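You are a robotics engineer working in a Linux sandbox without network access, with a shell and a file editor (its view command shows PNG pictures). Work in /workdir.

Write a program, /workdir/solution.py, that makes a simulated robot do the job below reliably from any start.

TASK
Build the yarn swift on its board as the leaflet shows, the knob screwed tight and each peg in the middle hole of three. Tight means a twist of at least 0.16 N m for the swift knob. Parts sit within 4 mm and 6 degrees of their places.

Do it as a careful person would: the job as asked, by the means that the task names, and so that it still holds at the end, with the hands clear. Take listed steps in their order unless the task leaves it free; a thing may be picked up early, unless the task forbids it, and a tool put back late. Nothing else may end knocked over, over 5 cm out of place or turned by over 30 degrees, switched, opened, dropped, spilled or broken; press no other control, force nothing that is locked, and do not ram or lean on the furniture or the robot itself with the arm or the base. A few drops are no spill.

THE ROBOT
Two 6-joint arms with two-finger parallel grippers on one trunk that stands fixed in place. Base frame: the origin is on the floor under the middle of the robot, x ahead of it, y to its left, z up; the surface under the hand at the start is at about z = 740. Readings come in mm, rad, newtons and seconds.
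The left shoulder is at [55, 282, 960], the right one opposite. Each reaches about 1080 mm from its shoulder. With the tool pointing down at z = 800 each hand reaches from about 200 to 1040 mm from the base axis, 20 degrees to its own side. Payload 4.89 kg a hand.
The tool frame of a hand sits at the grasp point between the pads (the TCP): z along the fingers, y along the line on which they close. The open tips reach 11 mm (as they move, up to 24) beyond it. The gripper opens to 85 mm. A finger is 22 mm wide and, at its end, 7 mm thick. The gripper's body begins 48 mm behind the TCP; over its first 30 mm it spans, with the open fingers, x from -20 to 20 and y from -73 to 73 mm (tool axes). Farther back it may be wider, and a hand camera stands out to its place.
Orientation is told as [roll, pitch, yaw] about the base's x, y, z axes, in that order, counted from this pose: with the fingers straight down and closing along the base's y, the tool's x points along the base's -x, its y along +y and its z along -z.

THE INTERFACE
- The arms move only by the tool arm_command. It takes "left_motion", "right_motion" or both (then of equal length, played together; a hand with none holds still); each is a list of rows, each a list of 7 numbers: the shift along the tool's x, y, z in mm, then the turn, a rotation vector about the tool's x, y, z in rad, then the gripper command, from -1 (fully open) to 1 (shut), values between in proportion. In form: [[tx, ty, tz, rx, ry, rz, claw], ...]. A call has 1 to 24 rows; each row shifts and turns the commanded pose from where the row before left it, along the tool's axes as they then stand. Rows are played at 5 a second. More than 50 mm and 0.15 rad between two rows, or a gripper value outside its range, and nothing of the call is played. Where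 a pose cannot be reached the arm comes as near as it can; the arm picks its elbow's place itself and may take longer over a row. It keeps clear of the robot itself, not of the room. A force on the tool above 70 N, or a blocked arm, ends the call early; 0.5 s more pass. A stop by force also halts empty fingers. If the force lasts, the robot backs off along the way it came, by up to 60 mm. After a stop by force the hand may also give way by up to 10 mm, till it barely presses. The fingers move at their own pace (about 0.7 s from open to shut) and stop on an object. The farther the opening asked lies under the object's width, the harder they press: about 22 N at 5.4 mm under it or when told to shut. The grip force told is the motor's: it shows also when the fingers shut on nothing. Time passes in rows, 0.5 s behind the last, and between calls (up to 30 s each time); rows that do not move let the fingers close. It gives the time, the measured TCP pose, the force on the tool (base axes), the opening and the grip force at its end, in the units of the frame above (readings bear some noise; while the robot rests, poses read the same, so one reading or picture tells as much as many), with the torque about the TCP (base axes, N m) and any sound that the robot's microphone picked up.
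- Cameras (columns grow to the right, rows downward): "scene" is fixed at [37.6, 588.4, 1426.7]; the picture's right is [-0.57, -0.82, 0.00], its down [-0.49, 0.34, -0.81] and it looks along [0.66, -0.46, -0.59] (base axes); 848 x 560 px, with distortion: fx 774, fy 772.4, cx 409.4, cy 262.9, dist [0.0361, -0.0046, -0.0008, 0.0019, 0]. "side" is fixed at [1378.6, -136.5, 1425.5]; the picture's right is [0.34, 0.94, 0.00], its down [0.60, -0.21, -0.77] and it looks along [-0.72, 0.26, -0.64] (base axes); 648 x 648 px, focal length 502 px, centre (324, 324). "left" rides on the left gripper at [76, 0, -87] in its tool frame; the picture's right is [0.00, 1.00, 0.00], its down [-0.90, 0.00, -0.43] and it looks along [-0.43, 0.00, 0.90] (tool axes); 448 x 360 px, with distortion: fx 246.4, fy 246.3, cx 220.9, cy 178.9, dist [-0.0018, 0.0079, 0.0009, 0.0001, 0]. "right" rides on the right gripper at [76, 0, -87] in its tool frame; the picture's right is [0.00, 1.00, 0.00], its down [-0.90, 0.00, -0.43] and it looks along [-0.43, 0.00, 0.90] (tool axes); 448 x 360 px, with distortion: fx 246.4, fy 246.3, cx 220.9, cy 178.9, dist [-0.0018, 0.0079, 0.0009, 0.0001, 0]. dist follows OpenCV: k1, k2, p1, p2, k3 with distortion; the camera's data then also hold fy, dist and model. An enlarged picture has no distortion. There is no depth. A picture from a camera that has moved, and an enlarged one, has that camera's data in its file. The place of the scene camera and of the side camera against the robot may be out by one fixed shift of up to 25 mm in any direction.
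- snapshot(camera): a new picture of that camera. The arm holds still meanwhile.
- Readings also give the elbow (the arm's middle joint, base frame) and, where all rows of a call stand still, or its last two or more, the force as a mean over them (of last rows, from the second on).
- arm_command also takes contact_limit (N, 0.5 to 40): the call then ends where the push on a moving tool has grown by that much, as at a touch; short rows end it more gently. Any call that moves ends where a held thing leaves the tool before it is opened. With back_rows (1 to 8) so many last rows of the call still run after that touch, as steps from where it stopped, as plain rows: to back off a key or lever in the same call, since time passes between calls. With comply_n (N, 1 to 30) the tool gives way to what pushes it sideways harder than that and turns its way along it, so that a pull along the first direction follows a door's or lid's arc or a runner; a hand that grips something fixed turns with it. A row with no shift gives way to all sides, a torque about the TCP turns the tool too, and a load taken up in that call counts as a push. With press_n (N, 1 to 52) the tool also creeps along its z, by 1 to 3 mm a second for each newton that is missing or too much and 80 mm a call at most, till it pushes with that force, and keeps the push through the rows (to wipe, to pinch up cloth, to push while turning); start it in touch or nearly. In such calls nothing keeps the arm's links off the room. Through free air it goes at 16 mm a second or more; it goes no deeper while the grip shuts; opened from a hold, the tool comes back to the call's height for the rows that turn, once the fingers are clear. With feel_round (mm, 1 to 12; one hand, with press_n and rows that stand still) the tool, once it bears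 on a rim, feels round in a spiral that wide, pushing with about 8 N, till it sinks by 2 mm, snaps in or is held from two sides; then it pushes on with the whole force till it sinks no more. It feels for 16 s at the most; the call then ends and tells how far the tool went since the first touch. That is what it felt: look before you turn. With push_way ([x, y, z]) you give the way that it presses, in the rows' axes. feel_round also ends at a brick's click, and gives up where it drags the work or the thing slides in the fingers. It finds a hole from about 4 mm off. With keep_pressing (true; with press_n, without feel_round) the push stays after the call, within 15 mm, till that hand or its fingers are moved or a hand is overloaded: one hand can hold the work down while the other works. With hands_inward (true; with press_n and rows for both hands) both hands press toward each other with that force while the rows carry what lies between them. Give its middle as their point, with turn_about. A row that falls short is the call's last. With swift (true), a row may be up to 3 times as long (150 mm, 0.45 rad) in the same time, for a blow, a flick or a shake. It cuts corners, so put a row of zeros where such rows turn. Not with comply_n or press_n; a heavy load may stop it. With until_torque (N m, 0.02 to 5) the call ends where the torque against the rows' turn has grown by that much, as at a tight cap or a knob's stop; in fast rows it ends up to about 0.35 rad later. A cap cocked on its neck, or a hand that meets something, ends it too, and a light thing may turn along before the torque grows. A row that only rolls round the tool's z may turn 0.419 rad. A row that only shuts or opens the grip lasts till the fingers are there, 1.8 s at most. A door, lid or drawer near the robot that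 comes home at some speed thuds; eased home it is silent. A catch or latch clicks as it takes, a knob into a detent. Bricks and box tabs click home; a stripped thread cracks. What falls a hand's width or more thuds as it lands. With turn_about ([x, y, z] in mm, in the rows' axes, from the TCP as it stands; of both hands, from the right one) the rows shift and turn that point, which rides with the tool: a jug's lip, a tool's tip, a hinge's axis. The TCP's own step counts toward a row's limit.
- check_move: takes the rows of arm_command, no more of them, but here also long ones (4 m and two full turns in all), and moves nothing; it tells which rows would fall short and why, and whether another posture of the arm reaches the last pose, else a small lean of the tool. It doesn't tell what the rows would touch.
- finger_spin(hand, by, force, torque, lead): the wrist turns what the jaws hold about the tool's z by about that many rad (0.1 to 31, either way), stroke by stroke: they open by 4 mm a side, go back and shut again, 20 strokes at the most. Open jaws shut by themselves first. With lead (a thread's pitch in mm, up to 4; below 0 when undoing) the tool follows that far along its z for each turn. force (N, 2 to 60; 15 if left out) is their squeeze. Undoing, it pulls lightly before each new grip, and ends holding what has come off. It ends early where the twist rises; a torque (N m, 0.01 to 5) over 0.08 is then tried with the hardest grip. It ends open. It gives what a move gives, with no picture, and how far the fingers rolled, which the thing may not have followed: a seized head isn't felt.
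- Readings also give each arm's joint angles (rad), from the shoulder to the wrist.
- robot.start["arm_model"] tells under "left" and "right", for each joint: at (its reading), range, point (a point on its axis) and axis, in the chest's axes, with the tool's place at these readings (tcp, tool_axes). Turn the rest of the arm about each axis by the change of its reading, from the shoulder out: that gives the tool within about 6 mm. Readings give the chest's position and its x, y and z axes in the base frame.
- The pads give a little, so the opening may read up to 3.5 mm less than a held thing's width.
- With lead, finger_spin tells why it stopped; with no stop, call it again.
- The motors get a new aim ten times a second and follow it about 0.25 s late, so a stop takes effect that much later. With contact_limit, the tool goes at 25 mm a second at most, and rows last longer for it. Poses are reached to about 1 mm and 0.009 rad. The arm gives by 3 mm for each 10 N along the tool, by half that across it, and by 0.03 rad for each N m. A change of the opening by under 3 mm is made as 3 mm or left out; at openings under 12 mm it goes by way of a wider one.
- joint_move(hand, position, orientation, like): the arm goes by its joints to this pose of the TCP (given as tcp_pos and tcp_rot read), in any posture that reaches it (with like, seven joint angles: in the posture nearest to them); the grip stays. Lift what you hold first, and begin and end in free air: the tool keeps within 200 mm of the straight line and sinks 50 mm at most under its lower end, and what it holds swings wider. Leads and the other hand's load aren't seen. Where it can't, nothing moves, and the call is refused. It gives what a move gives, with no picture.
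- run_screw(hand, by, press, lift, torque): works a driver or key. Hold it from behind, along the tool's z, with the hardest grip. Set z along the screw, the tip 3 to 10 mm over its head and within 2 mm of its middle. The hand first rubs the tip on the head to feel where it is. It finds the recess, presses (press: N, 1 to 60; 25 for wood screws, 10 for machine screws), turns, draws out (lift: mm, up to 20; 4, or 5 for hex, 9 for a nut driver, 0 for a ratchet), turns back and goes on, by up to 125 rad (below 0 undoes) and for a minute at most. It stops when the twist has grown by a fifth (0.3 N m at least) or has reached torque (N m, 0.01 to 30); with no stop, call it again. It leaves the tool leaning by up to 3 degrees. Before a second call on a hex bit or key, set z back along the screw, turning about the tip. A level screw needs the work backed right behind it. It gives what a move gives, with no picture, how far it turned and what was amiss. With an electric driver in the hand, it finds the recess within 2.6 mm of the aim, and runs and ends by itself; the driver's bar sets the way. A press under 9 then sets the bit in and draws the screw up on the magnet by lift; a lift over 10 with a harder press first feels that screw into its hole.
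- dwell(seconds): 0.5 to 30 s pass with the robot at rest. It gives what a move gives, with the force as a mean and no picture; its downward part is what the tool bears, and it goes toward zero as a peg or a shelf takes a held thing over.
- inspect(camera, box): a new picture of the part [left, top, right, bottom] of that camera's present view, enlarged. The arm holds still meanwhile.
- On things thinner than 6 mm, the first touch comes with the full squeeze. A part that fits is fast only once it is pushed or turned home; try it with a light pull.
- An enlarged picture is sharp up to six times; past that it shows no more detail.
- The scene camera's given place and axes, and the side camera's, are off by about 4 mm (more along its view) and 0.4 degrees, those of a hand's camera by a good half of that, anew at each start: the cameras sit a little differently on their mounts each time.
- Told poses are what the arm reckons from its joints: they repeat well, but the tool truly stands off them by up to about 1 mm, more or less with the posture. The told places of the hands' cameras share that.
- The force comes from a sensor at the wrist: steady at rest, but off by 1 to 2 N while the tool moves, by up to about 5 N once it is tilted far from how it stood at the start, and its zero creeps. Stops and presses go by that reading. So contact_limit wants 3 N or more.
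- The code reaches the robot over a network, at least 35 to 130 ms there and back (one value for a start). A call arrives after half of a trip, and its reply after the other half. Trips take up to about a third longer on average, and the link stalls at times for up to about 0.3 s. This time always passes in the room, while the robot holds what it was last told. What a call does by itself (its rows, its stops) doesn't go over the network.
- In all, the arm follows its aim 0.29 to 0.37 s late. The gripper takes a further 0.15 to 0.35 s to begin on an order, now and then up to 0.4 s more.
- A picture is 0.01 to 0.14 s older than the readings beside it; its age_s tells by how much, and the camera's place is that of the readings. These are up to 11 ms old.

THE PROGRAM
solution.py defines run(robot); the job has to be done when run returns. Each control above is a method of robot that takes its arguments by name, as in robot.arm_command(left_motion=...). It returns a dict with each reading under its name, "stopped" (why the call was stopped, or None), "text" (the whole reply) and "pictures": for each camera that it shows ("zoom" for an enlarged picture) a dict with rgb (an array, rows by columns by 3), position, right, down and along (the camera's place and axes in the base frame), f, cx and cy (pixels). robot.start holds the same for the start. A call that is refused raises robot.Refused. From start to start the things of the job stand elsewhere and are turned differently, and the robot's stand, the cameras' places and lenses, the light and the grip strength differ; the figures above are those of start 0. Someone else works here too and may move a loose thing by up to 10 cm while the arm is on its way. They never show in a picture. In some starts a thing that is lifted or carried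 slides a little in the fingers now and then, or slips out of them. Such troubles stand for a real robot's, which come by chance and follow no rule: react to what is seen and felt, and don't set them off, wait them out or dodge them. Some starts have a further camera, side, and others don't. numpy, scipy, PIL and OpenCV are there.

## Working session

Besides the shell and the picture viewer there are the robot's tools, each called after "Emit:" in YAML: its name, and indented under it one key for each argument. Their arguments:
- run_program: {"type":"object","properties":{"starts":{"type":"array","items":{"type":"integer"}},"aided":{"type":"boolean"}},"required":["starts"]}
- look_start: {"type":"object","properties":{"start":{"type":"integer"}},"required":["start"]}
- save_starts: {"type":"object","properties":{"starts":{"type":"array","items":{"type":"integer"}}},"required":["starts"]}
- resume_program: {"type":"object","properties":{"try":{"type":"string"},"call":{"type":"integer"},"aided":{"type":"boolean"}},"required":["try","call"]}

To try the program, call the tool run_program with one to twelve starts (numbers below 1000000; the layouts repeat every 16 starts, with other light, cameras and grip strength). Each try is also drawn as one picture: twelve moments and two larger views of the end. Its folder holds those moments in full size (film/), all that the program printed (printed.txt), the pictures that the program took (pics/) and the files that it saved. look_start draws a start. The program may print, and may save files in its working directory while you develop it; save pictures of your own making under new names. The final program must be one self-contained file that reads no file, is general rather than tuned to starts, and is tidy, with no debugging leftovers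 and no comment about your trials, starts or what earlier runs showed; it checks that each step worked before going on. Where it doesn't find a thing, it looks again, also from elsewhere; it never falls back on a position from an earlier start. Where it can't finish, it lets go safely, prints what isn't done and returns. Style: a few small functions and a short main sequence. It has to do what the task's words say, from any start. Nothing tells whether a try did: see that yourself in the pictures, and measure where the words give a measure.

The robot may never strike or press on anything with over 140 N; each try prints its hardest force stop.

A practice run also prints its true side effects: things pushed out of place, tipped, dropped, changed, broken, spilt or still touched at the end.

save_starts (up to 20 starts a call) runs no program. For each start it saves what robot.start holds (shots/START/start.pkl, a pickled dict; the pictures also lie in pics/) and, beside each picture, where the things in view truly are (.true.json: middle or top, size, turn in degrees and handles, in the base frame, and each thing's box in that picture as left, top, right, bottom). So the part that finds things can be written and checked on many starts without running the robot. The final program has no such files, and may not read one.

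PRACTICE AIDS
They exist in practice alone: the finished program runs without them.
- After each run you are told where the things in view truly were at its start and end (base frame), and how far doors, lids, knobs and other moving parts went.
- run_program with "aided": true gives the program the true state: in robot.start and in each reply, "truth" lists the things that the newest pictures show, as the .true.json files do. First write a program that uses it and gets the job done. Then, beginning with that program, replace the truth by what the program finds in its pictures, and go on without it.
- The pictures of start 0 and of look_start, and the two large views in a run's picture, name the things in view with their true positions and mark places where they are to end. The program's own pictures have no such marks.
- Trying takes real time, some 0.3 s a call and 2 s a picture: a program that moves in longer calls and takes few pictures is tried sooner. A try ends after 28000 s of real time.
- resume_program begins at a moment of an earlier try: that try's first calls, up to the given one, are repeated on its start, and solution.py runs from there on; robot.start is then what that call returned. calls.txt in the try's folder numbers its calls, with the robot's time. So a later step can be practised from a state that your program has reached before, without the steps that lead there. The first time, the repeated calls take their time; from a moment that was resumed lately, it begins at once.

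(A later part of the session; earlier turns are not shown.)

```bash
cd /workdir; grep "   cmd" runs/010_start13/log.txt | awk '$1>52 && $1<240 || $1>340 && $1<403' | cut -c1-215 | sed 's/the force on the tool changed by as much as was asked; the commanded pose now l.*/CONTACT/' | head -120
```

```text
  52.1    cmd l 24  [723.7, 93.2, 821.8] w 56.5 f [0.1, 0.3, 0.2] mz 0.0 q4 1.35 q7 1.06  ["left joints allow a turn about the tool's z of: [4.014, -1.92]"]
  53.0    cmd l 1  [723.7, 93.2, 821.9] w 56.5 f [0.1, 0.3, 0.2] mz 0.0 q4 1.35 q7 1.06  ["left joints allow a turn about the tool's z of: [4.014, -1.92]"]
  54.2    cmd l 2  [724.9, 94.9, 806.5] w 56.5 f [-0.9, 0.1, -0.3] mz 0.01 q4 1.36 q7 1.06  ["left joints allow a turn about the tool's z of: [4.014, -1.92]"]
  56.5    cmd l 8 {'contact_limit': 6} [724.3, 94.5, 776.6] w 56.5 f [-0.5, 0.3, 0.0] mz 0.02 q4 1.37 q7 1.07  ["left joints allow a turn about the tool's z of: [4.014, -1.92]"]
  58.0    cmd l 2  [724.3, 94.5, 776.7] w 40.3 f [-0.8, 0.4, 0.7] mz 0.02 q4 1.37 q7 1.07  ["left joints allow a turn about the tool's z of: [4.014, -1.92]"]
  59.9    cmd l 6  [723.3, 94.1, 831.1] w 40.3 f [-0.1, -0.5, -0.9] mz -0.01 q4 1.34 q7 1.07  ["left joints allow a turn about the tool's z of: [4.014, -1.92]"]
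  63.7    cmd l 15  [705.0, -42.0, 853.9] w 40.3 f [0.5, -0.3, -0.6] mz 0.01 q4 1.10 q7 0.04  ["left joints allow a turn about the tool's z of: [2.967, -2.967]"]
  65.2    cmd l 3  [704.8, -39.6, 844.0] w 40.3 f [0.2, -0.1, 0.5] mz 0.02 q4 1.12 q7 0.04  ["left joints allow a turn about the tool's z of: [2.967, -2.967]"]
  66.4    cmd l 2  [704.3, -40.9, 844.0] w 40.3 f [0.0, 0.5, 0.1] mz 0.01 q4 1.12 q7 0.04  ["left joints allow a turn about the tool's z of: [2.967, -2.967]"]
  67.7    cmd l 2  [704.9, -39.6, 843.1] w 40.3 f [-0.1, 0.1, 0.3] mz 0.0 q4 1.12 q7 0.04  ["left joints allow a turn about the tool's z of: [2.967, -2.967]"]
  68.9    cmd l 2  [704.6, -39.7, 844.0] w 40.3 f [0.1, 0.5, 0.0] mz -0.01 q4 1.10 q7 0.04  ["left joints allow a turn about the tool's z of: [2.967, -2.967]"]
  70.1    cmd l 2  [704.6, -39.7, 844.0] w 40.3 f [0.0, 0.5, 0.0] mz -0.01 q4 1.10 q7 0.04  ["left joints allow a turn about the tool's z of: [2.967, -2.967]"]
  75.4    cmd l 23 {'contact_limit': 7} [704.5, -40.1, 799.9] w 40.3 f [-0.4, -0.3, 0.3] mz 0.01 q4 1.13 q7 0.04  ["left joints allow a turn about the tool's z of: [2.967, -2.967]"]
  77.3    cmd l 2  [704.5, -40.1, 800.0] w 56.7 f [-0.6, -0.1, 0.6] mz 0.0 q4 1.13 q7 0.04  ["left joints allow a turn about the tool's z of: [2.967, -2.967]"]
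  78.6    cmd l 3  [704.5, -40.4, 844.7] w 56.7 f [-0.8, -0.4, -0.3] mz -0.01 q4 1.10 q7 0.04  ["left joints allow a turn about the tool's z of: [2.967, -2.967]"]
  81.5    cmd r 2  [449.8, -419.5, 1099.5] w 44.3 f [-0.5, -0.6, 0.3] mz 0.02 q4 1.94 q7 -0.35  ["right joints allow a turn about the tool's z of: [3.316, -2.618]"]
  86.6    cmd l 22  [453.2, 421.8, 1098.5] w 56.7 f [0.3, -0.5, 0.1] mz 0.0 q4 1.93 q7 -0.36  ["left joints allow a turn about the tool's z of: [2.618, -3.316]"]
  91.5    cmd r 21  [584.2, -8.3, 824.4] w 44.3 f [-0.2, -0.7, -0.3] mz 0.02 q4 1.60 q7 -1.11  ["right joints allow a turn about the tool's z of: [4.014, -1.92]"]
  92.8    cmd r 2  [585.3, -9.0, 809.0] w 44.3 f [0.3, -0.4, 1.0] mz 0.01 q4 1.62 q7 -1.11  ["right joints allow a turn about the tool's z of: [4.014, -1.92]"]
  94.9    cmd r 7 {'contact_limit': 6} [585.7, -8.9, 779.0] w 44.3 f [-0.7, -0.4, 0.6] mz 0.02 q4 1.64 q7 -1.11  ["right joints allow a turn about the tool's z of: [4.014, -1.92]"]
  96.6    cmd r 2  [585.7, -8.9, 779.1] w 27.9 f [-1.1, 0.1, 1.1] mz 0.0 q4 1.64 q7 -1.11  ["right joints allow a turn about the tool's z of: [4.014, -1.92]"]
  98.3    cmd r 5  [585.3, -8.9, 823.9] w 27.9 f [-0.4, -0.3, -1.4] mz 0.0 q4 1.62 q7 -1.11  ["right joints allow a turn about the tool's z of: [4.014, -1.92]"]
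 101.1    cmd r 10  [704.6, -7.6, 856.1] w 27.9 f [-0.4, -0.4, -0.9] mz 0.01 q4 1.23 q7 -1.20  ["right joints allow a turn about the tool's z of: [4.189, -1.745]"]
 102.5    cmd r 3  [705.0, -8.8, 846.1] w 27.9 f [-0.2, -0.3, -1.0] mz 0.0 q4 1.24 q7 -1.20  ["right joints allow a turn about the tool's z of: [4.189, -1.745]"]
 103.8    cmd r 2  [704.0, -9.1, 846.8] w 27.9 f [0.3, -0.7, -0.7] mz 0.0 q4 1.24 q7 -1.20  ["right joints allow a turn about the tool's z of: [4.189, -1.745]"]
 105.1    cmd r 2  [705.0, -8.7, 846.0] w 27.9 f [-0.2, -0.3, -1.0] mz 0.01 q4 1.24 q7 -1.20  ["right joints allow a turn about the tool's z of: [4.189, -1.745]"]
 106.4    cmd r 2  [704.2, -8.8, 845.7] w 27.9 f [-0.9, -0.4, -1.0] mz 0.01 q4 1.24 q7 -1.20  ["right joints allow a turn about the tool's z of: [4.189, -1.745]"]
 107.7    cmd r 2  [705.1, -8.8, 846.3] w 27.9 f [-0.7, -0.5, -1.1] mz 0.0 q4 1.24 q7 -1.20  ["right joints allow a turn about the tool's z of: [4.189, -1.745]"]
 112.2    cmd r 19 {'contact_limit': 7} [705.3, -8.8, 811.8] w 27.9 f [-0.1, 0.1, -0.9] mz 0.01 q4 1.26 q7 -1.20  ["right joints allow a turn about the tool's z of: [4.189, -1.745]"]
 113.9    cmd r 2  [705.4, -8.8, 811.8] w 44.1 f [0.0, 0.0, 0.4] mz 0.0 q4 1.26 q7 -1.20  ["right joints allow a turn about the tool's z of: [4.189, -1.745]"]
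 115.2    cmd r 3  [705.3, -8.7, 856.8] w 44.1 f [-0.6, -0.2, -0.4] mz 0.0 q4 1.23 q7 -1.20  ["right joints allow a turn about the tool's z of: [4.189, -1.745]"]
 117.5    cmd r 2  [705.2, -8.7, 856.6] w 44.1 f [-0.4, -0.2, -0.1] mz 0.0 q4 1.23 q7 -1.20  ["right joints allow a turn about the tool's z of: [4.189, -1.745]"]
 120.4    cmd r 11  [523.7, -86.5, 824.6] w 44.1 f [-0.3, -0.2, -0.3] mz 0.03 q4 1.92 q7 -1.18  ["right joints allow a turn about the tool's z of: [4.189, -1.745]"]
 121.6    cmd r 2  [524.7, -85.1, 808.9] w 44.1 f [-0.5, 0.3, 0.8] mz 0.02 q4 1.93 q7 -1.18  ["right joints allow a turn about the tool's z of: [4.189, -1.745]"]
 123.7    cmd r 7 {'contact_limit': 6} [525.1, -85.4, 778.7] w 44.1 f [-0.3, -0.1, 0.3] mz -0.02 q4 1.95 q7 -1.18  ["right joints allow a turn about the tool's z of: [4.189, -1.745]"]
 125.4    cmd r 2  [525.0, -85.4, 778.8] w 27.9 f [-0.5, -0.5, 0.4] mz 0.0 q4 1.95 q7 -1.18  ["right joints allow a turn about the tool's z of: [4.189, -1.745]"]
 127.1    cmd r 5  [525.4, -85.6, 815.2] w 27.9 f [-0.4, -0.5, -1.3] mz 0.0 q4 1.93 q7 -1.18  ["right joints allow a turn about the tool's z of: [4.189, -1.745]"]
 132.4    cmd r 23  [658.9, -40.4, 847.1] w 27.9 f [-0.7, 0.0, -1.1] mz 0.02 q4 1.47 q7 0.36  ["right joints allow a turn about the tool's z of: [2.618, -3.316]"]
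 134.0    cmd r 3  [659.9, -41.7, 836.2] w 27.9 f [0.0, -0.2, -0.8] mz 0.02 q4 1.48 q7 0.35  ["right joints allow a turn about the tool's z of: [2.618, -3.316]"]
 137.3    cmd r 14 {'contact_limit': 7} [659.9, -41.6, 819.6] w 27.9 f [-0.1, -0.8, 2.3] mz 0.02 q4 1.49 q7 0.36 stopped in row 12 (right hand): the force on the tool changed by as much as was asked; the commanded p
 139.2    cmd r 2  [660.0, -41.6, 819.7] w 44.1 f [0.3, -0.2, 0.4] mz 0.02 q4 1.48 q7 0.35  ["right joints allow a turn about the tool's z of: [2.618, -3.316]"]
 140.5    cmd r 3  [659.3, -41.8, 864.9] w 44.1 f [-0.2, -0.2, -0.1] mz -0.01 q4 1.45 q7 0.35  ["right joints allow a turn about the tool's z of: [2.618, -3.316]"]
 142.9    cmd r 2  [659.3, -41.8, 864.7] w 47.2 f [-0.3, -0.4, -0.1] mz -0.01 q4 1.45 q7 0.35  ["right joints allow a turn about the tool's z of: [2.618, -3.316]"]
 146.0    cmd r 12  [805.0, -182.0, 830.5] w 47.2 f [-1.1, -0.4, 0.3] mz -0.01 q4 1.17 q7 0.03  ["right joints allow a turn about the tool's z of: [2.967, -2.967]"]
 147.4    cmd r 2  [808.6, -180.7, 814.9] w 47.2 f [-0.3, -0.5, 0.1] mz 0.01 q4 1.16 q7 0.03  ["right joints allow a turn about the tool's z of: [2.967, -2.967]"]
 149.5    cmd r 7 {'contact_limit': 6} [807.2, -181.3, 785.8] w 47.2 f [0.4, -0.7, 0.7] mz 0.03 q4 1.17 q7 0.04  ["right joints allow a turn about the tool's z of: [2.967, -2.967]"]
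 151.8    cmd r 2  [807.2, -181.3, 786.0] w 31.5 f [0.4, -0.6, 0.5] mz 0.02 q4 1.17 q7 0.04  ["right joints allow a turn about the tool's z of: [2.967, -2.967]"]
 153.1    cmd r 3  [806.9, -181.5, 803.4] w 31.5 f [-0.3, -0.3, -1.2] mz -0.03 q4 1.16 q7 0.04  ["right joints allow a turn about the tool's z of: [2.967, -2.967]"]
 156.2    cmd r 12  [706.9, -40.2, 864.6] w 31.5 f [0.1, 0.0, 0.0] mz 0.0 q4 1.27 q7 0.10  ["right joints allow a turn about the tool's z of: [2.967, -3.142]"]
 158.0    cmd r 3  [704.8, -41.0, 853.0] w 31.5 f [0.1, 0.1, -0.4] mz 0.02 q4 1.31 q7 0.10  ["right joints allow a turn about the tool's z of: [2.967, -3.142]"]
 159.4    cmd r 2  [704.4, -39.7, 853.8] w 31.5 f [0.2, 0.0, -0.1] mz 0.02 q4 1.30 q7 0.10  ["right joints allow a turn about the tool's z of: [2.967, -3.142]"]
 161.3    cmd r 5 {'contact_limit': 7} [704.3, -40.0, 846.4] w 31.5 f [-0.5, -0.9, -0.4] mz 0.01 q4 1.31 q7 0.10  ["right joints allow a turn about the tool's z of: [2.967, -3.142]"]
 163.1    cmd r 2  [704.2, -40.0, 846.5] w 48.1 f [-0.3, -1.1, 0.0] mz 0.0 q4 1.32 q7 0.10  ["right joints allow a turn about the tool's z of: [2.967, -3.142]"]
 164.4    cmd r 3  [704.0, -39.9, 891.3] w 48.1 f [-0.2, 0.2, -0.5] mz -0.02 q4 1.28 q7 0.10  ["right joints allow a turn about the tool's z of: [2.967, -3.142]"]
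 166.9    cmd l 2  [453.1, 421.6, 1098.6] w 47.7 f [-0.3, 0.2, -0.3] mz 0.0 q4 1.93 q7 -0.36  ["left joints allow a turn about the tool's z of: [2.618, -3.316]"]
 171.7    cmd r 20  [450.6, -419.4, 1102.5] w 48.1 f [-0.3, 0.7, 0.0] mz 0.02 q4 1.92 q7 -0.35  ["right joints allow a turn about the tool's z of: [3.316, -2.618]"]
 177.2    cmd l 24  [638.2, 83.1, 939.9] w 47.7 f [-0.5, 0.4, -0.4] mz 0.0 q4 1.50 q7 2.01  ["left joints allow a turn about the tool's z of: [5.061, -1.047]"]
 180.1    cmd l 11  [705.7, -39.6, 882.5] w 47.7 f [-0.7, 0.8, -0.1] mz 0.0 q4 1.08 q7 2.86  ["left joints allow a turn about the tool's z of: [5.934, -0.175]"]
 181.3    cmd l 2  [705.1, -39.2, 866.0] w 47.7 f [-0.2, -0.2, 0.1] mz 0.01 q4 1.11 q7 2.86  ["left joints allow a turn about the tool's z of: [5.934, -0.175]"]
 183.4    cmd l 7 {'contact_limit': 6} [705.2, -40.3, 837.0] w 47.7 f [-0.1, -0.3, 0.0] mz 0.01 q4 1.14 q7 2.87  ["left joints allow a turn about the tool's z of: [5.934, -0.175]"]
 184.9    cmd l 2  [705.1, -40.5, 837.1] w 31.3 f [-0.1, 0.2, 0.7] mz -0.01 q4 1.13 q7 2.87  ["left joints allow a turn about the tool's z of: [5.934, -0.175]"]
 186.2    cmd l 3  [705.2, -40.6, 836.9] w 31.3 f [-2.6, 1.6, 12.1] mz -0.01 q4 1.13 q7 2.87  ["left joints allow a turn about the tool's z of: [5.934, -0.175]"]
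 194.1    cmd l 24 {'until_torque': 0.1} [705.0, -40.5, 834.7] w 31.3 f [-1.3, 0.7, 7.8] mz 0.04 q4 1.12 q7 -0.53  ["left joints allow a turn about the tool's z of: [2.443, -3.491]"]
 197.8    cmd l 15 {'until_torque': 0.1} [705.4, -40.7, 834.4] w 31.3 f [2.1, 2.0, 6.2] mz 0.04 q4 1.14 q7 -2.52  ["left joints allow a turn about the tool's z of: [0.524, -5.585]"]
 200.0    cmd l 3  [705.4, -40.7, 834.5] w 31.3 f [0.6, 0.4, 0.3] mz 0.02 q4 1.14 q7 -2.52  ["left joints allow a turn about the tool's z of: [0.524, -5.585]"]
 202.3    cmd l 2  [704.6, -40.1, 836.2] w 47.7 f [-0.1, -0.2, -0.5] mz -0.01 q4 1.14 q7 -2.52  ["left joints allow a turn about the tool's z of: [0.524, -5.585]"]
 207.9    cmd l 24  [704.9, -40.3, 835.9] w 47.7 f [0.4, 0.3, -0.5] mz 0.0 q4 1.14 q7 0.55  ["left joints allow a turn about the tool's z of: [3.491, -2.443]"]
 212.4    cmd l 19  [705.0, -40.3, 835.6] w 47.7 f [0.4, 0.5, -0.7] mz -0.01 q4 1.14 q7 2.86  ["left joints allow a turn about the tool's z of: [5.76, -0.175]"]
 214.1    cmd l 2  [705.0, -40.4, 835.9] w 31.5 f [0.6, 0.0, -0.2] mz 0.0 q4 1.14 q7 2.86  ["left joints allow a turn about the tool's z of: [5.76, -0.175]"]
 215.5    cmd l 4  [705.0, -40.4, 835.9] w 31.5 f [-2.0, 1.5, 11.4] mz 0.0 q4 1.14 q7 2.86  ["left joints allow a turn about the tool's z of: [5.76, -0.175]"]
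 221.0    cmd l 24 {'until_torque': 0.1} [705.4, -41.2, 835.4] w 31.5 f [-0.5, -1.6, 10.0] mz 0.04 q4 1.11 q7 -0.53  ["left joints allow a turn about the tool's z of: [2.443, -3.491]"]
 224.7    cmd l 15 {'until_torque': 0.1} [704.9, -40.8, 835.1] w 31.5 f [-1.3, 1.8, 10.0] mz 0.02 q4 1.15 q7 -2.53  ["left joints allow a turn about the tool's z of: [0.524, -5.585]"]
 226.0    cmd l 3  [704.9, -40.9, 835.1] w 31.5 f [0.7, 0.4, 0.2] mz 0.02 q4 1.15 q7 -2.53  ["left joints allow a turn about the tool's z of: [0.524, -5.585]"]
 227.5    cmd l 2  [704.9, -40.9, 835.1] w 48.1 f [0.2, 0.3, -0.1] mz -0.01 q4 1.15 q7 -2.53  ["left joints allow a turn about the tool's z of: [0.524, -5.585]"]
 233.0    cmd l 24  [704.5, -40.6, 834.6] w 48.1 f [0.1, 0.3, -0.5] mz 0.0 q4 1.15 q7 0.56  ["left joints allow a turn about the tool's z of: [3.491, -2.443]"]
 237.5    cmd l 19  [705.0, -40.5, 834.8] w 48.1 f [0.3, -0.5, -0.5] mz -0.01 q4 1.14 q7 2.87  ["left joints allow a turn about the tool's z of: [5.934, -0.175]"]
 239.0    cmd l 2  [704.9, -40.5, 835.0] w 31.5 f [0.2, -0.6, -0.4] mz -0.01 q4 1.14 q7 2.87  ["left joints allow a turn about the tool's z of: [5.934, -0.175]"]
 343.7    cmd l 19  [704.9, -41.7, 838.8] w 48.1 f [-0.3, -0.1, -0.9] mz 0.0 q4 1.14 q7 2.86  ["left joints allow a turn about the tool's z of: [5.934, -0.175]"]
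 345.4    cmd l 2  [705.2, -41.4, 838.9] w 31.9 f [-0.2, 0.1, -0.3] mz 0.02 q4 1.14 q7 2.86  ["left joints allow a turn about the tool's z of: [5.934, -0.175]"]
 346.7    cmd l 3  [705.1, -41.4, 838.9] w 31.9 f [-0.1, 2.0, 10.5] mz 0.01 q4 1.14 q7 2.86  ["left joints allow a turn about the tool's z of: [5.934, -0.175]"]
 352.3    cmd l 24 {'until_torque': 0.1} [704.9, -41.8, 838.3] w 31.5 f [-2.5, -4.8, 7.6] mz 0.03 q4 1.11 q7 -0.53  ["left joints allow a turn about the tool's z of: [2.443, -3.491]"]
 356.0    cmd l 15 {'until_torque': 0.1} [704.5, -41.3, 837.9] w 31.5 f [-5.7, 3.6, 10.1] mz 0.1 q4 1.14 q7 -2.52  ["left joints allow a turn about the tool's z of: [0.524, -5.585]"]
 357.1    cmd l 2  [704.6, -41.3, 837.9] w 31.5 f [-4.4, 1.3, 9.5] mz 0.13 q4 1.14 q7 -2.57  ["left joints allow a turn about the tool's z of: [0.349, -5.585]"]
 358.2    cmd l 2  [704.7, -41.3, 837.9] w 31.5 f [-3.9, 1.1, 9.5] mz 0.15 q4 1.14 q7 -2.62  ["left joints allow a turn about the tool's z of: [0.349, -5.585]"]
 359.2    cmd l 2  [704.8, -41.3, 837.9] w 31.5 f [-4.1, 0.8, 10.2] mz 0.19 q4 1.14 q7 -2.67  ["left joints allow a turn about the tool's z of: [0.349, -5.585]"]
 360.3    cmd l 2  [704.8, -41.3, 837.8] w 31.5 f [-4.4, 0.9, 9.4] mz 0.22 q4 1.14 q7 -2.72  ["left joints allow a turn about the tool's z of: [0.175, -5.76]"]
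 361.4    cmd l 2  [704.9, -41.2, 837.8] w 31.5 f [-4.7, 1.0, 9.3] mz 0.25 q4 1.14 q7 -2.77  ["left joints allow a turn about the tool's z of: [0.175, -5.76]"]
 362.5    cmd l 2  [704.9, -41.3, 837.8] w 31.5 f [-1.5, 1.1, 8.9] mz 0.3 q4 1.14 q7 -2.83  ["left joints allow a turn about the tool's z of: [0.175, -5.76]"]
 363.6    cmd l 2  [705.0, -41.3, 837.8] w 31.5 f [-1.5, 1.0, 9.3] mz 0.29 q4 1.14 q7 -2.88  ["left joints allow a turn about the tool's z of: [0.175, -5.934]"]
 364.9    cmd l 3  [704.9, -41.3, 837.8] w 31.5 f [0.5, -0.3, -0.3] mz 0.23 q4 1.14 q7 -2.88  ["left joints allow a turn about the tool's z of: [0.175, -5.934]"]
 366.4    cmd l 2  [704.9, -41.3, 837.8] w 48.1 f [0.3, -0.5, -0.5] mz 0.01 q4 1.14 q7 -2.89  ["left joints allow a turn about the tool's z of: [0.175, -5.934]"]
 367.7    cmd l 3  [705.0, -40.7, 883.3] w 48.1 f [0.2, 0.1, -0.8] mz -0.01 q4 1.10 q7 -2.89  ["left joints allow a turn about the tool's z of: [0.175, -5.934]"]
 370.1    cmd r 2  [451.0, -418.8, 1102.7] w 34.0 f [0.1, -0.4, -0.1] mz 0.0 q4 1.92 q7 -0.34  ["right joints allow a turn about the tool's z of: [3.316, -2.618]"]
 375.8    cmd l 24  [488.7, 349.6, 1065.7] w 48.1 f [0.4, -0.8, -0.7] mz -0.01 q4 1.93 q7 -0.74  ["left joints allow a turn about the tool's z of: [2.269, -3.665]"]
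 378.3    cmd l 9  [449.7, 421.0, 1099.3] w 48.1 f [0.2, -0.3, -0.7] mz -0.01 q4 1.93 q7 -0.36  ["left joints allow a turn about the tool's z of: [2.618, -3.316]"]
 382.0    cmd r 15  [631.5, -310.2, 889.9] w 34.0 f [-0.2, -0.9, -0.6] mz 0.02 q4 1.87 q7 0.28  ["right joints allow a turn about the tool's z of: [2.793, -3.316]"]
 383.2    cmd r 2  [632.4, -309.5, 875.4] w 34.0 f [-0.4, 0.3, 0.2] mz 0.0 q4 1.91 q7 0.28  ["right joints allow a turn about the tool's z of: [2.618, -3.316]"]
 385.5    cmd r 8 {'contact_limit': 6} [635.2, -310.8, 844.6] w 34.0 f [-0.1, -0.9, 0.0] mz 0.01 q4 1.93 q7 0.28  ["right joints allow a turn about the tool's z of: [2.793, -3.316]"]
 387.2    cmd r 2  [635.3, -310.7, 844.6] w 17.2 f [0.0, -0.7, 0.3] mz 0.01 q4 1.93 q7 0.28  ["right joints allow a turn about the tool's z of: [2.793, -3.316]"]
 388.7    cmd r 4  [634.6, -310.9, 875.5] w 17.2 f [-0.6, -0.5, -0.5] mz -0.01 q4 1.90 q7 0.28  ["right joints allow a turn about the tool's z of: [2.793, -3.316]"]
 392.9    cmd r 17  [856.0, -36.8, 905.3] w 17.2 f [-0.1, -0.5, 0.1] mz 0.0 q4 0.63 q7 -0.11  ["right joints allow a turn about the tool's z of: [3.142, -2.793]"]
 394.4    cmd r 3  [854.4, -44.6, 896.2] w 17.2 f [0.3, 0.2, -0.3] mz -0.01 q4 0.72 q7 -0.12  ["right joints allow a turn about the tool's z of: [3.142, -2.793]"]
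 395.8    cmd r 2  [855.2, -44.2, 896.4] w 17.2 f [0.0, 0.2, -0.4] mz 0.0 q4 0.71 q7 -0.12  ["right joints allow a turn about the tool's z of: [3.142, -2.793]"]
 398.9    cmd r 11 {'contact_limit': 7} [855.5, -44.2, 876.4] w 17.2 f [0.6, -0.5, -0.4] mz 0.02 q4 0.74 q7 -0.12  ["right joints allow a turn about the tool's z of: [3.142, -2.793]"]
 400.6    cmd r 2  [855.5, -44.2, 876.5] w 33.6 f [0.5, -0.3, -0.5] mz 0.01 q4 0.74 q7 -0.12  ["right joints allow a turn about the tool's z of: [3.142, -2.793]"]
 401.9    cmd r 3  [851.3, -45.4, 921.4] w 33.6 f [0.1, -0.4, -0.5] mz 0.0 q4 0.70 q7 -0.12  ["right joints allow a turn about the tool's z of: [3.142, -2.793]"]
```

```bash
cd /workdir && cat mk.sh && cat src/a_head.py src/b_shapes.py
```

```text
#!/bin/bash
cd /workdir; { for f in src/[a-y]_*.py; do cat $f; echo; done; } | python -c "
import sys,re; s=sys.stdin.read(); s=re.sub(r'\n{4,}','\n\n\n',s); s=re.sub(r'\n+(# -{20})',r'\n\n\n\1',s); sys.stdout.write(s.rstrip()+'\n')" > final.py
if [ "$1" = final ]; then cp final.py solution.py; else cat final.py dev/wrap.py $2 > solution.py; fi
python -m py_compile solution.py && wc -l final.py
"""Build the yarn swift: washer, pale arm, dark arm, knob, four pegs.

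Each part is found by fitting its shape to the hand cameras' pictures, looked at again before
it is gripped and while it is held, and checked once it is in place.
Lengths are in mm, angles in degrees; a pose is a 4 x 4 matrix in the base frame.
"""
import collections
import functools
import itertools

import cv2
import numpy as np
from scipy.spatial import ConvexHull
from scipy.spatial.transform import Rotation

X, Y, Z = np.eye(3)


class Trouble(Exception):
    """A step went wrong in a way that a fresh look and another try may mend."""


# ---------------------------------------------------------------- poses

def unit(v):
    return v / np.maximum(np.linalg.norm(v, axis=-1, keepdims=True), 1e-9)


def frame(rotation=np.eye(3), position=(0, 0, 0)):
    pose = np.eye(4)
    pose[:3, :3], pose[:3, 3] = rotation, position
    return pose


def shift(x=0, y=0, z=0):
    return frame(position=(x, y, z))


def turn(axis, degrees):
    return frame(Rotation.from_rotvec(np.radians(degrees) * np.asarray(axis)).as_matrix())


def inverse(pose):
    return frame(pose[:3, :3].T, -pose[:3, :3].T @ pose[:3, 3])


def carry(pose, points):
    return np.asarray(points, float) @ pose[:3, :3].T + pose[:3, 3]


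def angle(a, b):
    return np.degrees(np.arccos(np.clip(unit(a) @ unit(b), -1, 1)))


def distance(a, b):
    return np.linalg.norm(a[:3, 3] - b[:3, 3])


def heading_of(pose):
    return np.degrees(np.arctan2(pose[1, 0], pose[0, 0]))


def swing(a, b):
    """The least turn that takes direction a to direction b."""
    return turn(unit(np.cross(a, b) + 1e-7 * X), angle(a, b))


def spin_of(pose):
    return Rotation.from_matrix(pose[:3, :3]).as_rotvec()


# ---------------------------------------------------------------- shapes

class Solid:
    """A convex piece of one tint, or a hole's mouth: its faces, and points along its edges."""

    def __init__(self, corners, tint, hollow=False):
        self.corners, self.tint, self.hollow = np.array(corners, float), tint, hollow
        self.middle = self.corners.mean(0)
        self.radius = np.linalg.norm(self.corners - self.middle, axis=1).max()
        hull = ConvexHull(self.corners)
        self.faces = np.unique(hull.equations.round(3), axis=0)
        edges = []
        for i, k in itertools.product(range(len(hull.simplices)), range(3)):
            j = hull.neighbors[i, k]
            one, other = hull.equations[[i, j], :3]
            if j > i and one @ other < 0.99999:
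                a, b = self.corners[np.delete(hull.simplices[i], k)]
                count = round(np.linalg.norm(b - a) / 1.5 + 0.2)
                edges += [(a + (b - a) * (n + 0.5) / count, unit(b - a), one, other) for n in range(count)]
        self.points, self.tangents, *self.sides = np.array(edges).transpose(1, 0, 2)

    def outline(self, eye):
        """Points of the silhouette seen from eye, and the way off the material at each."""
        rays = self.points - eye
        one, other = ((rays * side).sum(1) < 0 for side in self.sides)
        on = one != other
        out = unit(np.cross(self.tangents[on], rays[on]))
        out *= np.sign((out * (self.points[on] - self.middle)).sum(1, keepdims=True))
        return self.points[on], -out if self.hollow else out

    def hides(self, eye, points, margin=0.0):
        """Which points lie behind this piece, grown by margin, as seen from eye."""
        rays, centre = unit(points - eye), self.middle - eye
        near = (centre @ centre - (rays @ centre) ** 2 < self.radius ** 2) & (not self.hollow)
        rate = rays[near] @ self.faces[:, :3].T
        depth = (margin - self.faces @ [*eye, 1]) / np.where(abs(rate) < 1e-9, 1e-9, rate)
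        enter = np.where(rate < 0, depth, 0).max(1)
        leave = np.where(rate >= 0, depth, np.inf).min(1)
        near[near] = (enter < leave) & (enter < np.linalg.norm(points[near] - eye, axis=1) - 1)
        return near


def block(xs, ys, zs, tint=None):
    return Solid(list(itertools.product(xs, ys, zs)), tint)


def turned(profile, tint=None, sides=24, x=0, hollow=False):
    """A round piece about z, from (radius, height) pairs."""
    around = np.arange(sides) * 2 * np.pi / sides
    return Solid([(x + r * np.cos(a), r * np.sin(a), z) for r, z in profile for a in around], tint, hollow)


def bore(radius, z, tint, x=0):
    return turned([(radius, z - 0.02), (radius, z + 0.02)], tint, 20, x, hollow=True)


def swift_arm(tint, notch_up):
    middle = (-9, 0) if notch_up else (0, 9)
    bars = [block((14.2 * s, 210 * s), (-14, 14), (-9, 9), tint) for s in (1, -1)]
    holes = [bore(4.3, 8, tint, s * x) for x in (110, 150, 190) for s in (1, -1)]
    return [*bars, block((-14.2, 14.2), (-14, 14), middle, tint), bore(5.4, middle[1] - 1, tint), *holes]


def pad(side):
    corner = [(7 + 4 * np.cos(a), 7 + 4 * np.sin(a)) for a in np.linspace(0, np.pi / 2, 4)]
    rim = [(s * x, z) for x, z in [*corner, (11, -26.5)] for s in (1, -1)]
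    return Solid([(x, side * y, z) for x, z in rim for y in (42.6, 44.1)], 'black')


# The loose parts, about their middles, standing as they do in the finished swift.
WASHER = [turned([(20, -5), (20, 5)], 'white', 48), bore(5.3, 4, 'white')]
PALE_ARM = swift_arm('pale', notch_up=True)
DARK_ARM = swift_arm('dark', notch_up=False)
KNOB = [turned([(9, -2), (15.4, 0), (15.8, 13), (13, 16)], 'black', 32),
        turned([(8.7, -16), (8.7, -2)], 'pale'), bore(3, -16, 'pale')]
PEG = [turned([(6.4, 30), (9, 34.7), (9, 39.2), (7.8, 41.5), (4, 43.5)], 'purple'),
       turned([(6.75, -25), (6.3, 32)], 'purple'),
       turned([(8, -27.5), (8, -21), (6.7, -19)], 'purple'),
       turned([(3, -43.7), (4, -42.7), (4, -26)], 'pale', 16)]

# The base and its board, about the foot of the spindle's axis, x away from the robot.
BASE = [turned([(79.85, 0), (79.85, 15.4), (74, 22)], 'pale', 96),
        turned([(5, 22), (5, 50)]), turned([(3, 50), (3, 63)])]
FIXTURES = [piece for s in (1, -1) for piece in (block((-89, 19), (256 * s, 284 * s), (0, 18), 'teal'),
                                                 block((82 * s, 90 * s), (-13, 13), (0, 8), 'teal'),
                                                 block((-13, 13), (82 * s, 90 * s), (0, 8), 'teal'))]
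BOARD_THICKNESS = 12
SLAB = [block((-215, 115), (-340, 340), (-BOARD_THICKNESS, 0))]
LEAFLET_ROOM = [block((x, 500), (y, 600), (0, z)) for x, y, z in ((160, 50, 60), (185, 50, 140), (235, -10, 270))]

PADS = [pad(1), pad(-1)]


def tip_length(opening):
    """How far the fingertips reach beyond the TCP."""
    return np.sqrt(57 ** 2 - (opening / 2 - 6) ** 2) - 32.7


@functools.lru_cache
def gripper(opening):
    """The hand in its tool frame, as boxes and as a cloud of points."""
    half, tip = opening / 2, tip_length(opening)
    boxes = [((-21, 21), (-74, 74), (-78, -47)), ((-42, 42), (-66, 66), (-170, -78)),
             ((42, 100), (-26, 26), (-125, -74))]
    for s in (1, -1):
        boxes += [((-7, 7), (s * half, s * (half + 7.5)), (tip - 3, tip)),
                  ((-11, 11), (s * half, s * (half + 7.5)), (tip - 38, tip - 2)),
                  ((-11, 11), (s * (half + 7), s * (half + 14)), (tip - 38, tip - 13)),
                  ((-20, 20), (s * (half + 1), s * (half + 30)), (-48, tip - 36))]
    cloud = [point for box in boxes
             for point in itertools.product(*(np.linspace(a, b, int(abs(b - a) / 9) + 2) for a, b in box))]
    return [block(*box) for box in boxes[:1] + boxes[3:]], np.array(cloud)


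class Relief:
    """The height of the bench at every spot, in cells of 2 mm, with each thing widened by margin."""

    def __init__(self, things, table, margin=2):
        heights = np.full((900, 700), table, np.float32)
        pieces = [carry(pose, solid.corners) for solids, pose in things for solid in solids if not solid.hollow]
        for corners in sorted(pieces, key=lambda corners: corners[:, 2].max()):
            cv2.fillConvexPoly(heights, cv2.convexHull(self.cells(corners)), float(corners[:, 2].max()))
        self.heights = cv2.dilate(heights, np.ones((margin + 1, margin + 1)))

    @staticmethod
    def cells(points):
        return np.clip(np.rint(points[:, :2] / 2) + (0, 450), 0, (699, 899)).astype(np.int32)

    def under(self, points):
        """The points of the surface straight below these."""
        column, row = self.cells(points).T
        return np.column_stack([points[:, :2], self.heights[row, column]])

    def headroom(self, points):
        return (points - self.under(points))[:, 2].min()
```

```bash
cd /workdir && cat src/c_vision.py src/d_hand.py
```

```text
# ---------------------------------------------------------------- seeing

HUES = {'pale': (68, 24), 'dark': (34, 20), 'purple': (-58, 35), 'teal': (178, 25)}


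def likeness(rgb, tint):
    """How much each colour looks like the tint, from 0 to 1, in light or in shade."""
    light = rgb.mean(-1)
    red, green, blue = np.moveaxis(np.log(rgb + 6), -1, 0)
    chroma = red - green + 1j * (green - blue)
    vivid = np.clip((abs(chroma) - 0.1) / 0.18, 0, 1)
    if tint == 'white':
        return light / 255 * (1 - vivid)
    if tint == 'black':
        return np.clip(1.2 - light / 130, 0, 1) * np.clip(1.6 - 2 * abs(chroma), 0, 1)
    hue, spread = HUES[tint]
    off_hue = (np.angle(chroma, deg=True) - hue + 180) % 360 - 180
    return vivid * np.exp(-(off_hue / spread) ** 2)


class View:
    """An undistorted picture with its camera's pose and the things known to stand in the way."""

    def __init__(self, picture, camera, screens=()):
        self.rgb = cv2.GaussianBlur(picture['rgb'].astype(np.float32), (0, 0), 0.8)
        self.focal, self.centre = picture['f'], np.array([picture['cx'], picture['cy']])
        self.camera, self.eye, self.screens = camera, camera[:3, 3], list(screens)

    def pixels(self, points):
        local = carry(inverse(self.camera), points)
        return (self.centre + self.focal * local[..., :2] / np.maximum(local[..., 2:], 1)).astype(np.float32)

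    def read(self, image, points):
        at = self.pixels(points)
        return cv2.remap(image, at[..., 0], at[..., 1], cv2.INTER_LINEAR, borderMode=cv2.BORDER_REPLICATE)

    def grain(self, points):
        """The size of a pixel at these points."""
        return (points - self.eye) @ self.camera[:3, 2] / self.focal

    def shows(self, points, shape=None):
        """Which of these points of a shape are in the picture and not behind another thing."""
        at = self.pixels(points)
        seen = ((at > 3) & (at < np.array(self.rgb.shape[1::-1]) - 4)).all(1)
        for solids, pose in self.screens:
            eye, local = carry(inverse(pose), self.eye), carry(inverse(pose), points)
            for solid in solids if solids is not shape else []:
                seen[seen] = ~solid.hides(eye, local[seen])
        return seen


def outline(solids, pose, eye, shows=None):
    """The shape's edges as seen from eye: points, ways off the material, tints, and weights.

    The weights give small pieces and holes a fair say beside long edges.
    """
    eye = carry(inverse(pose), eye)
    tinted = [solid for solid in solids if solid.tint]
    points, outs = zip(*(solid.outline(eye) for solid in tinted))
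    owner = np.repeat(np.arange(len(tinted)), [len(line) for line in points])
    points, outs = np.vstack(points), np.vstack(outs)
    keep = shows(carry(pose, points), solids) if shows else np.ones(len(points), bool)
    for solid in solids:
        test = keep & np.array([other is not solid for other in tinted])[owner]
        keep[test] = ~solid.hides(eye, points[test] + 0.3 * outs[test], -0.7)
    owner = owner[keep]
    weights = 1 / np.sqrt(np.bincount(owner)[owner] + 10)
    tints = np.array([solid.tint for solid in tinted])[owner]
    return carry(pose, points[keep]), outs[keep] @ pose[:3, :3].T, tints, weights


def edges(view, points, outs, tints, reach):
    """How far off each outline point the picture's edge lies, and how clear it is (0 to 1)."""
    grain = view.grain(points)
    step = np.maximum(grain * 0.7, reach / 14)
    ticks = np.arange(-20, 21)
    colours = view.read(view.rgb, points[:, None] + (step[:, None] * ticks)[..., None] * outs[:, None])
    like = np.zeros(colours.shape[:2])
    for tint in set(tints):
        like[tints == tint] = likeness(colours[tints == tint], tint)
    jump = np.linalg.norm(colours[:, 5:-3] - colours[:, 3:-5], axis=2)
    contrast = np.linalg.norm(colours[:, 7:-1] - colours[:, 1:-7], axis=2) / (colours[:, 4:-4].mean(2) + 25)
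    clear = np.tanh(contrast / 0.25) * np.sqrt(like[:, :-8] * (1 - 0.8 * like[:, 8:]))
    peak = (jump[:, 1:-1] >= jump[:, :-2]) & (jump[:, 1:-1] > jump[:, 2:])
    offset = step[:, None] * ticks[5:-5]
    near = np.exp(-(offset / np.maximum(reach, 2 * grain)[:, None]) ** 2)
    best = (peak * (clear * np.sqrt(jump))[:, 1:-1] * near).argmax(1)
    row = np.arange(len(points))
    before, top, after = (jump[row, best + n] for n in range(3))
    fine = np.clip((after - before) / (2 * np.maximum(2 * top - before - after, 1e-6)), -1, 1)
    return offset[row, best] + fine * step, clear[row, best + 1] * peak[row, best]


def fit(solids, pose, view, reach=5.0, slack=(5, 5, 5, 6, 6, 6), axes=np.eye(3)):
    """Pull the shape onto the picture's edges. Gives its pose and the share of its outline found.

    slack is how far it may be from the pose given, along and about axes.
    """
    to_axes = np.kron(np.eye(2), axes.T)
    stiffness = to_axes.T / np.array([*slack[:3], *np.radians(slack[3:])]) ** 2 @ to_axes
    moved = np.zeros(6)
    for reach in np.geomspace(reach, 0.7, 7):
        points, outs, tints, weights = outline(solids, pose, view.eye, view.shows)
        if len(points) < 20:
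            return pose, 0.0
        gap, clear = edges(view, points, outs, tints, reach)
        lever, grain = np.hstack([outs, np.cross(points - pose[:3, 3], outs)]), view.grain(points)
        noise, change = 0.2 * reach + 0.7 * grain, np.zeros(6)
        for width in (4, 2, 1, 1):
            trust = 2.5 * weights * clear / (1 + ((gap - lever @ change) / (width * noise)) ** 2) ** 2 / noise ** 2
            change = np.linalg.solve(lever.T * trust @ lever + stiffness, lever.T @ (trust * gap) - stiffness @ moved)
        moved += change
        pose = frame(Rotation.from_rotvec(change[3:]).as_matrix() @ pose[:3, :3], pose[:3, 3] + change[:3])
    found = np.clip(clear / 0.3, 0, 1) * (abs(gap - lever @ change) < 0.35 + grain)
    return pose, np.average(found, weights=weights)


def best_fit(solids, guesses, view, enough=0.93, **how):
    best = None, -1.0
    for guess in guesses:
        best = max(best, fit(solids, guess, view, **how), key=lambda result: result[1])
        if best[1] >= enough:
            break
    return best


def search(solids, rests, ground, view):
    """Where the picture's colours suggest the shape, as (score, pose) pairs.

    rests are the poses in which it can lie on the origin; ground holds the points that it may lie on.
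    """
    maps = {solid.tint: likeness(view.rgb, solid.tint) for solid in solids if solid.tint}
    inked = cv2.dilate(maps[solids[0].tint], np.ones((7, 7))) > 0.3
    ground = ground[view.shows(ground + rests[0][:3, 3])]
    ground = ground[inked[tuple(view.pixels(ground + rests[0][:3, 3]).astype(int).T[::-1])]]
    patch_size = max(120, 4 * solids[0].radius)
    patches, patch_of = np.unique(ground[:, :2] // patch_size, axis=0, return_inverse=True)
    results = []
    for patch, rest in itertools.product(range(len(patches)), rests):
        spots = ground[patch_of.ravel() == patch]
        middle = spots.mean(0)
        points, outs, tints, weights = outline(solids, shift(*middle) @ rest, view.eye)
        for count in (16, 110):
            picks = np.searchsorted(weights.cumsum(), (np.arange(count) + 0.5) / count * weights.sum())
            score = np.zeros(len(spots))
            for tint in set(tints[picks]):
                pick = picks[tints[picks] == tint]
                probes = (spots - middle)[:, None] + points[pick]
                inner, outer = (view.read(maps[tint], probes + way * outs[pick]) for way in (-3.5, 3.5))
                score += (inner - outer).sum(1) / count
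            order = np.argsort(-score)[:250]
            spots, score = spots[order], score[order]
        apart = np.flatnonzero(np.linalg.norm(spots - spots[0], axis=1) > 30)
        results += [(score[n], shift(*spots[n]) @ rest) for n in [0, *apart[:1]]]
    return results


# ---------------------------------------------------------------- the hands

OPEN = 85
WRIST_BALL = np.array([(x, y, -np.sqrt(46 ** 2 - x * x - y * y))
                       for x, y in itertools.product(range(-44, 45, 11), repeat=2) if np.hypot(x, y) < 46])


def camera_pose(picture):
    return frame(np.column_stack([picture[key] for key in ('right', 'down', 'along')]), picture['position'])


class Hand:
    """One arm with its gripper and camera. load is the kind of part it holds, at pose held in the tool."""

    def __init__(self, robot, name):
        self.robot, self.name, self.side = robot, name, 1 if name == 'left' else -1
        self.shoulder = np.add(robot.start['chest position'], robot.start['arm_model'][name]['point'][0])
        self.home = shift(450, 420 * self.side, 1100) @ turn(Y, 180)
        self.lens = robot.start['pictures'][name]
        self.note(robot.start)
        self.mount = self.told_mount = inverse(self.pose) @ camera_pose(self.lens)
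        self.opening, self.load, self.held = OPEN, None, None

    def note(self, reply):
        rotation = Rotation.from_euler('xyz', reply[f'{self.name}_tcp_rot']).as_matrix()
        self.pose = frame(rotation, reply[f'{self.name}_tcp_pos']) @ turn(Y, 180)
        self.width, self.twist = reply[f'{self.name}_gripper_width'], reply[f'{self.name}_moment'][2]

    def joints(self, position, pointing):
        """Where the three wrist joints stand, from the tool backward."""
        last = position - 242 * pointing
        dx, dy, _ = (last - self.shoulder).T
        heading = np.arctan2(dy, dx) + self.side * np.arcsin(134 / np.hypot(dx, dy))
        across = np.transpose([-np.sin(heading), np.cos(heading), 0 * heading])
        middle = last - 100 * unit(np.cross(pointing, across))
        return last, middle, middle + self.side * 134 * across

    def strain(self, poses):
        """How awkward each of these tool poses is for the arm; infinite where it can't take it."""
        x, y, z, position = np.moveaxis(poses[:, :3], 2, 0)
        last, middle, first = self.joints(position, z)
        stretch = np.linalg.norm(first - self.shoulder, axis=1)
        roll = np.degrees(np.arccos((x * unit(middle - last)).sum(1).clip(-1, 1)))
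        askew = abs((z * unit(middle - first)).sum(1))
        cost = (stretch / 300 + np.maximum(stretch - 795, 0) / 15 + (roll / 150) ** 2
                + angle(z, -Z) / 30 + 3 * abs(y[:, 2]))
        return np.where((stretch < 813.5) & (roll < 168) & (askew < 0.85), cost, np.inf)

    def posture(self, pose):
        """A tool pose as its place, the way it points and the roll of the last joint."""
        last, middle, _ = self.joints(pose[:3, 3], pose[:3, 2])
        x, y, _ = (middle - last) @ pose[:3, :3]
        return np.array([*pose[:3, 3], *pose[:3, 2], np.arctan2(-y, x)])

    def pose_in(self, posture):
        """The tool pose of a posture, drawn in toward the shoulder if it is out of reach."""
        position, z = posture[:3], unit(posture[3:6])
        for _ in range(4):
            last, middle, first = self.joints(position, z)
            excess = max(np.linalg.norm(first - self.shoulder) - 815.5, 0)
            position = position - excess * unit((first - self.shoulder) * (1, 1, 0))
        x = carry(turn(z, np.degrees(posture[6])), unit(middle - last))
        return frame(np.column_stack([x, np.cross(z, x), z]), position)

    def line(self, start, end):
        """Tool poses from one posture to another."""
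        span = np.linalg.norm((end - start) / (35, 35, 35, 0.12, 0.12, 0.12, 0.13))
        return [self.pose_in(posture) for posture in np.linspace(start, end, int(span) + 2)]

    def body(self, pose, opening):
        """Points of the gripper, the wrist and the forearm's end, with the tool at pose."""
        last, middle, first = self.joints(pose[:3, 3], pose[:3, 2])
        chain = [last + 60 * pose[:3, 2], last, middle, first, first + 200 * unit(self.shoulder - first)]
        centres = np.vstack([np.linspace(a, b, 4) for a, b in itertools.pairwise(chain)])
        return np.vstack([carry(pose, gripper(round(opening))[1]), *(centres[:, None] + WRIST_BALL)])

    def play(self, poses, stride=40, **guard):
        """Take the tool through these poses. Tells whether it was stopped on the way."""
        rows, claw = [], 1 - 2 * self.opening / OPEN
        for start, end in itertools.pairwise([self.pose, *poses, poses[-1]]):
            step, spin = (inverse(start) @ end)[:3, 3], spin_of(inverse(start) @ end)
            count = int(max(np.linalg.norm(step) / stride, np.linalg.norm(spin) / 0.148)) + 1
            rows += [[*Rotation.from_rotvec(-spin * n / count).apply(step / count), *spin / count, claw]
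                     for n in range(count)]
        for n in range(0, len(rows), 24):
            reply = self.robot.arm_command(**{f'{self.name}_motion': np.array(rows[n:n + 24]).tolist()}, **guard)
            self.note(reply)
            if reply['stopped']:
                return True
        return False

    def move(self, *poses, stride=40):
        if self.play(poses, stride) or distance(self.pose, poses[-1]) > 12:
            raise Trouble(f'the {self.name} hand was stopped on its way')

    def glide(self, goal):
        self.move(*self.line(self.posture(self.pose), self.posture(goal))[1:])

    def jaws(self, opening):
        self.opening = opening
        self.play([self.pose])

    def holding(self):
        self.play([self.pose])
        return self.load is not None and self.width > self.load.width / 2

    def look(self, points=None, screens=()):
        """A view through the hand's camera, enlarged to take in these points."""
        size = np.array(self.lens['rgb'].shape[1::-1])
        at = np.array([0 * size, size]) if points is None else View(self.lens, self.pose @ self.mount).pixels(points)
        low, high = np.clip([at.min(0) - 8, at.max(0) + 8], 0, size)
        half = size / 2 * max(*(high - low) / size, 1 / 6)
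        middle = np.clip((low + high) / 2, half, size - half)
        box = np.rint([*middle - half, *middle + half]).astype(int).tolist()
        picture = self.robot.inspect(camera=self.name, box=box)['pictures']['zoom']
        self.pose = camera_pose(picture) @ inverse(self.told_mount)
        return View(picture, self.pose @ self.mount, [(gripper(round(self.width))[0], self.pose), *screens])

    def calibrate(self):
        """Correct the camera's place on the hand by where it sees the open pads. Tells if it saw them."""
        view = self.look(carry(self.pose, np.vstack([solid.corners for solid in PADS])))
        view.screens = []
        guesses = [self.pose @ shift(*offset) for offset in itertools.product((-2, 2), (-2, 2), (-3, 0, 3))]
        pads, _ = best_fit(PADS, guesses, view, enough=0.97, reach=3, slack=(4, 4, 4, 0.2, 0.2, 0.2))
        pads, score = fit(PADS, pads, view, reach=1, slack=(3, 3, 3, 0.2, 0.2, 0.2))
        if score > 0.85:
            self.mount = inverse(pads) @ view.camera
        return score > 0.85
```

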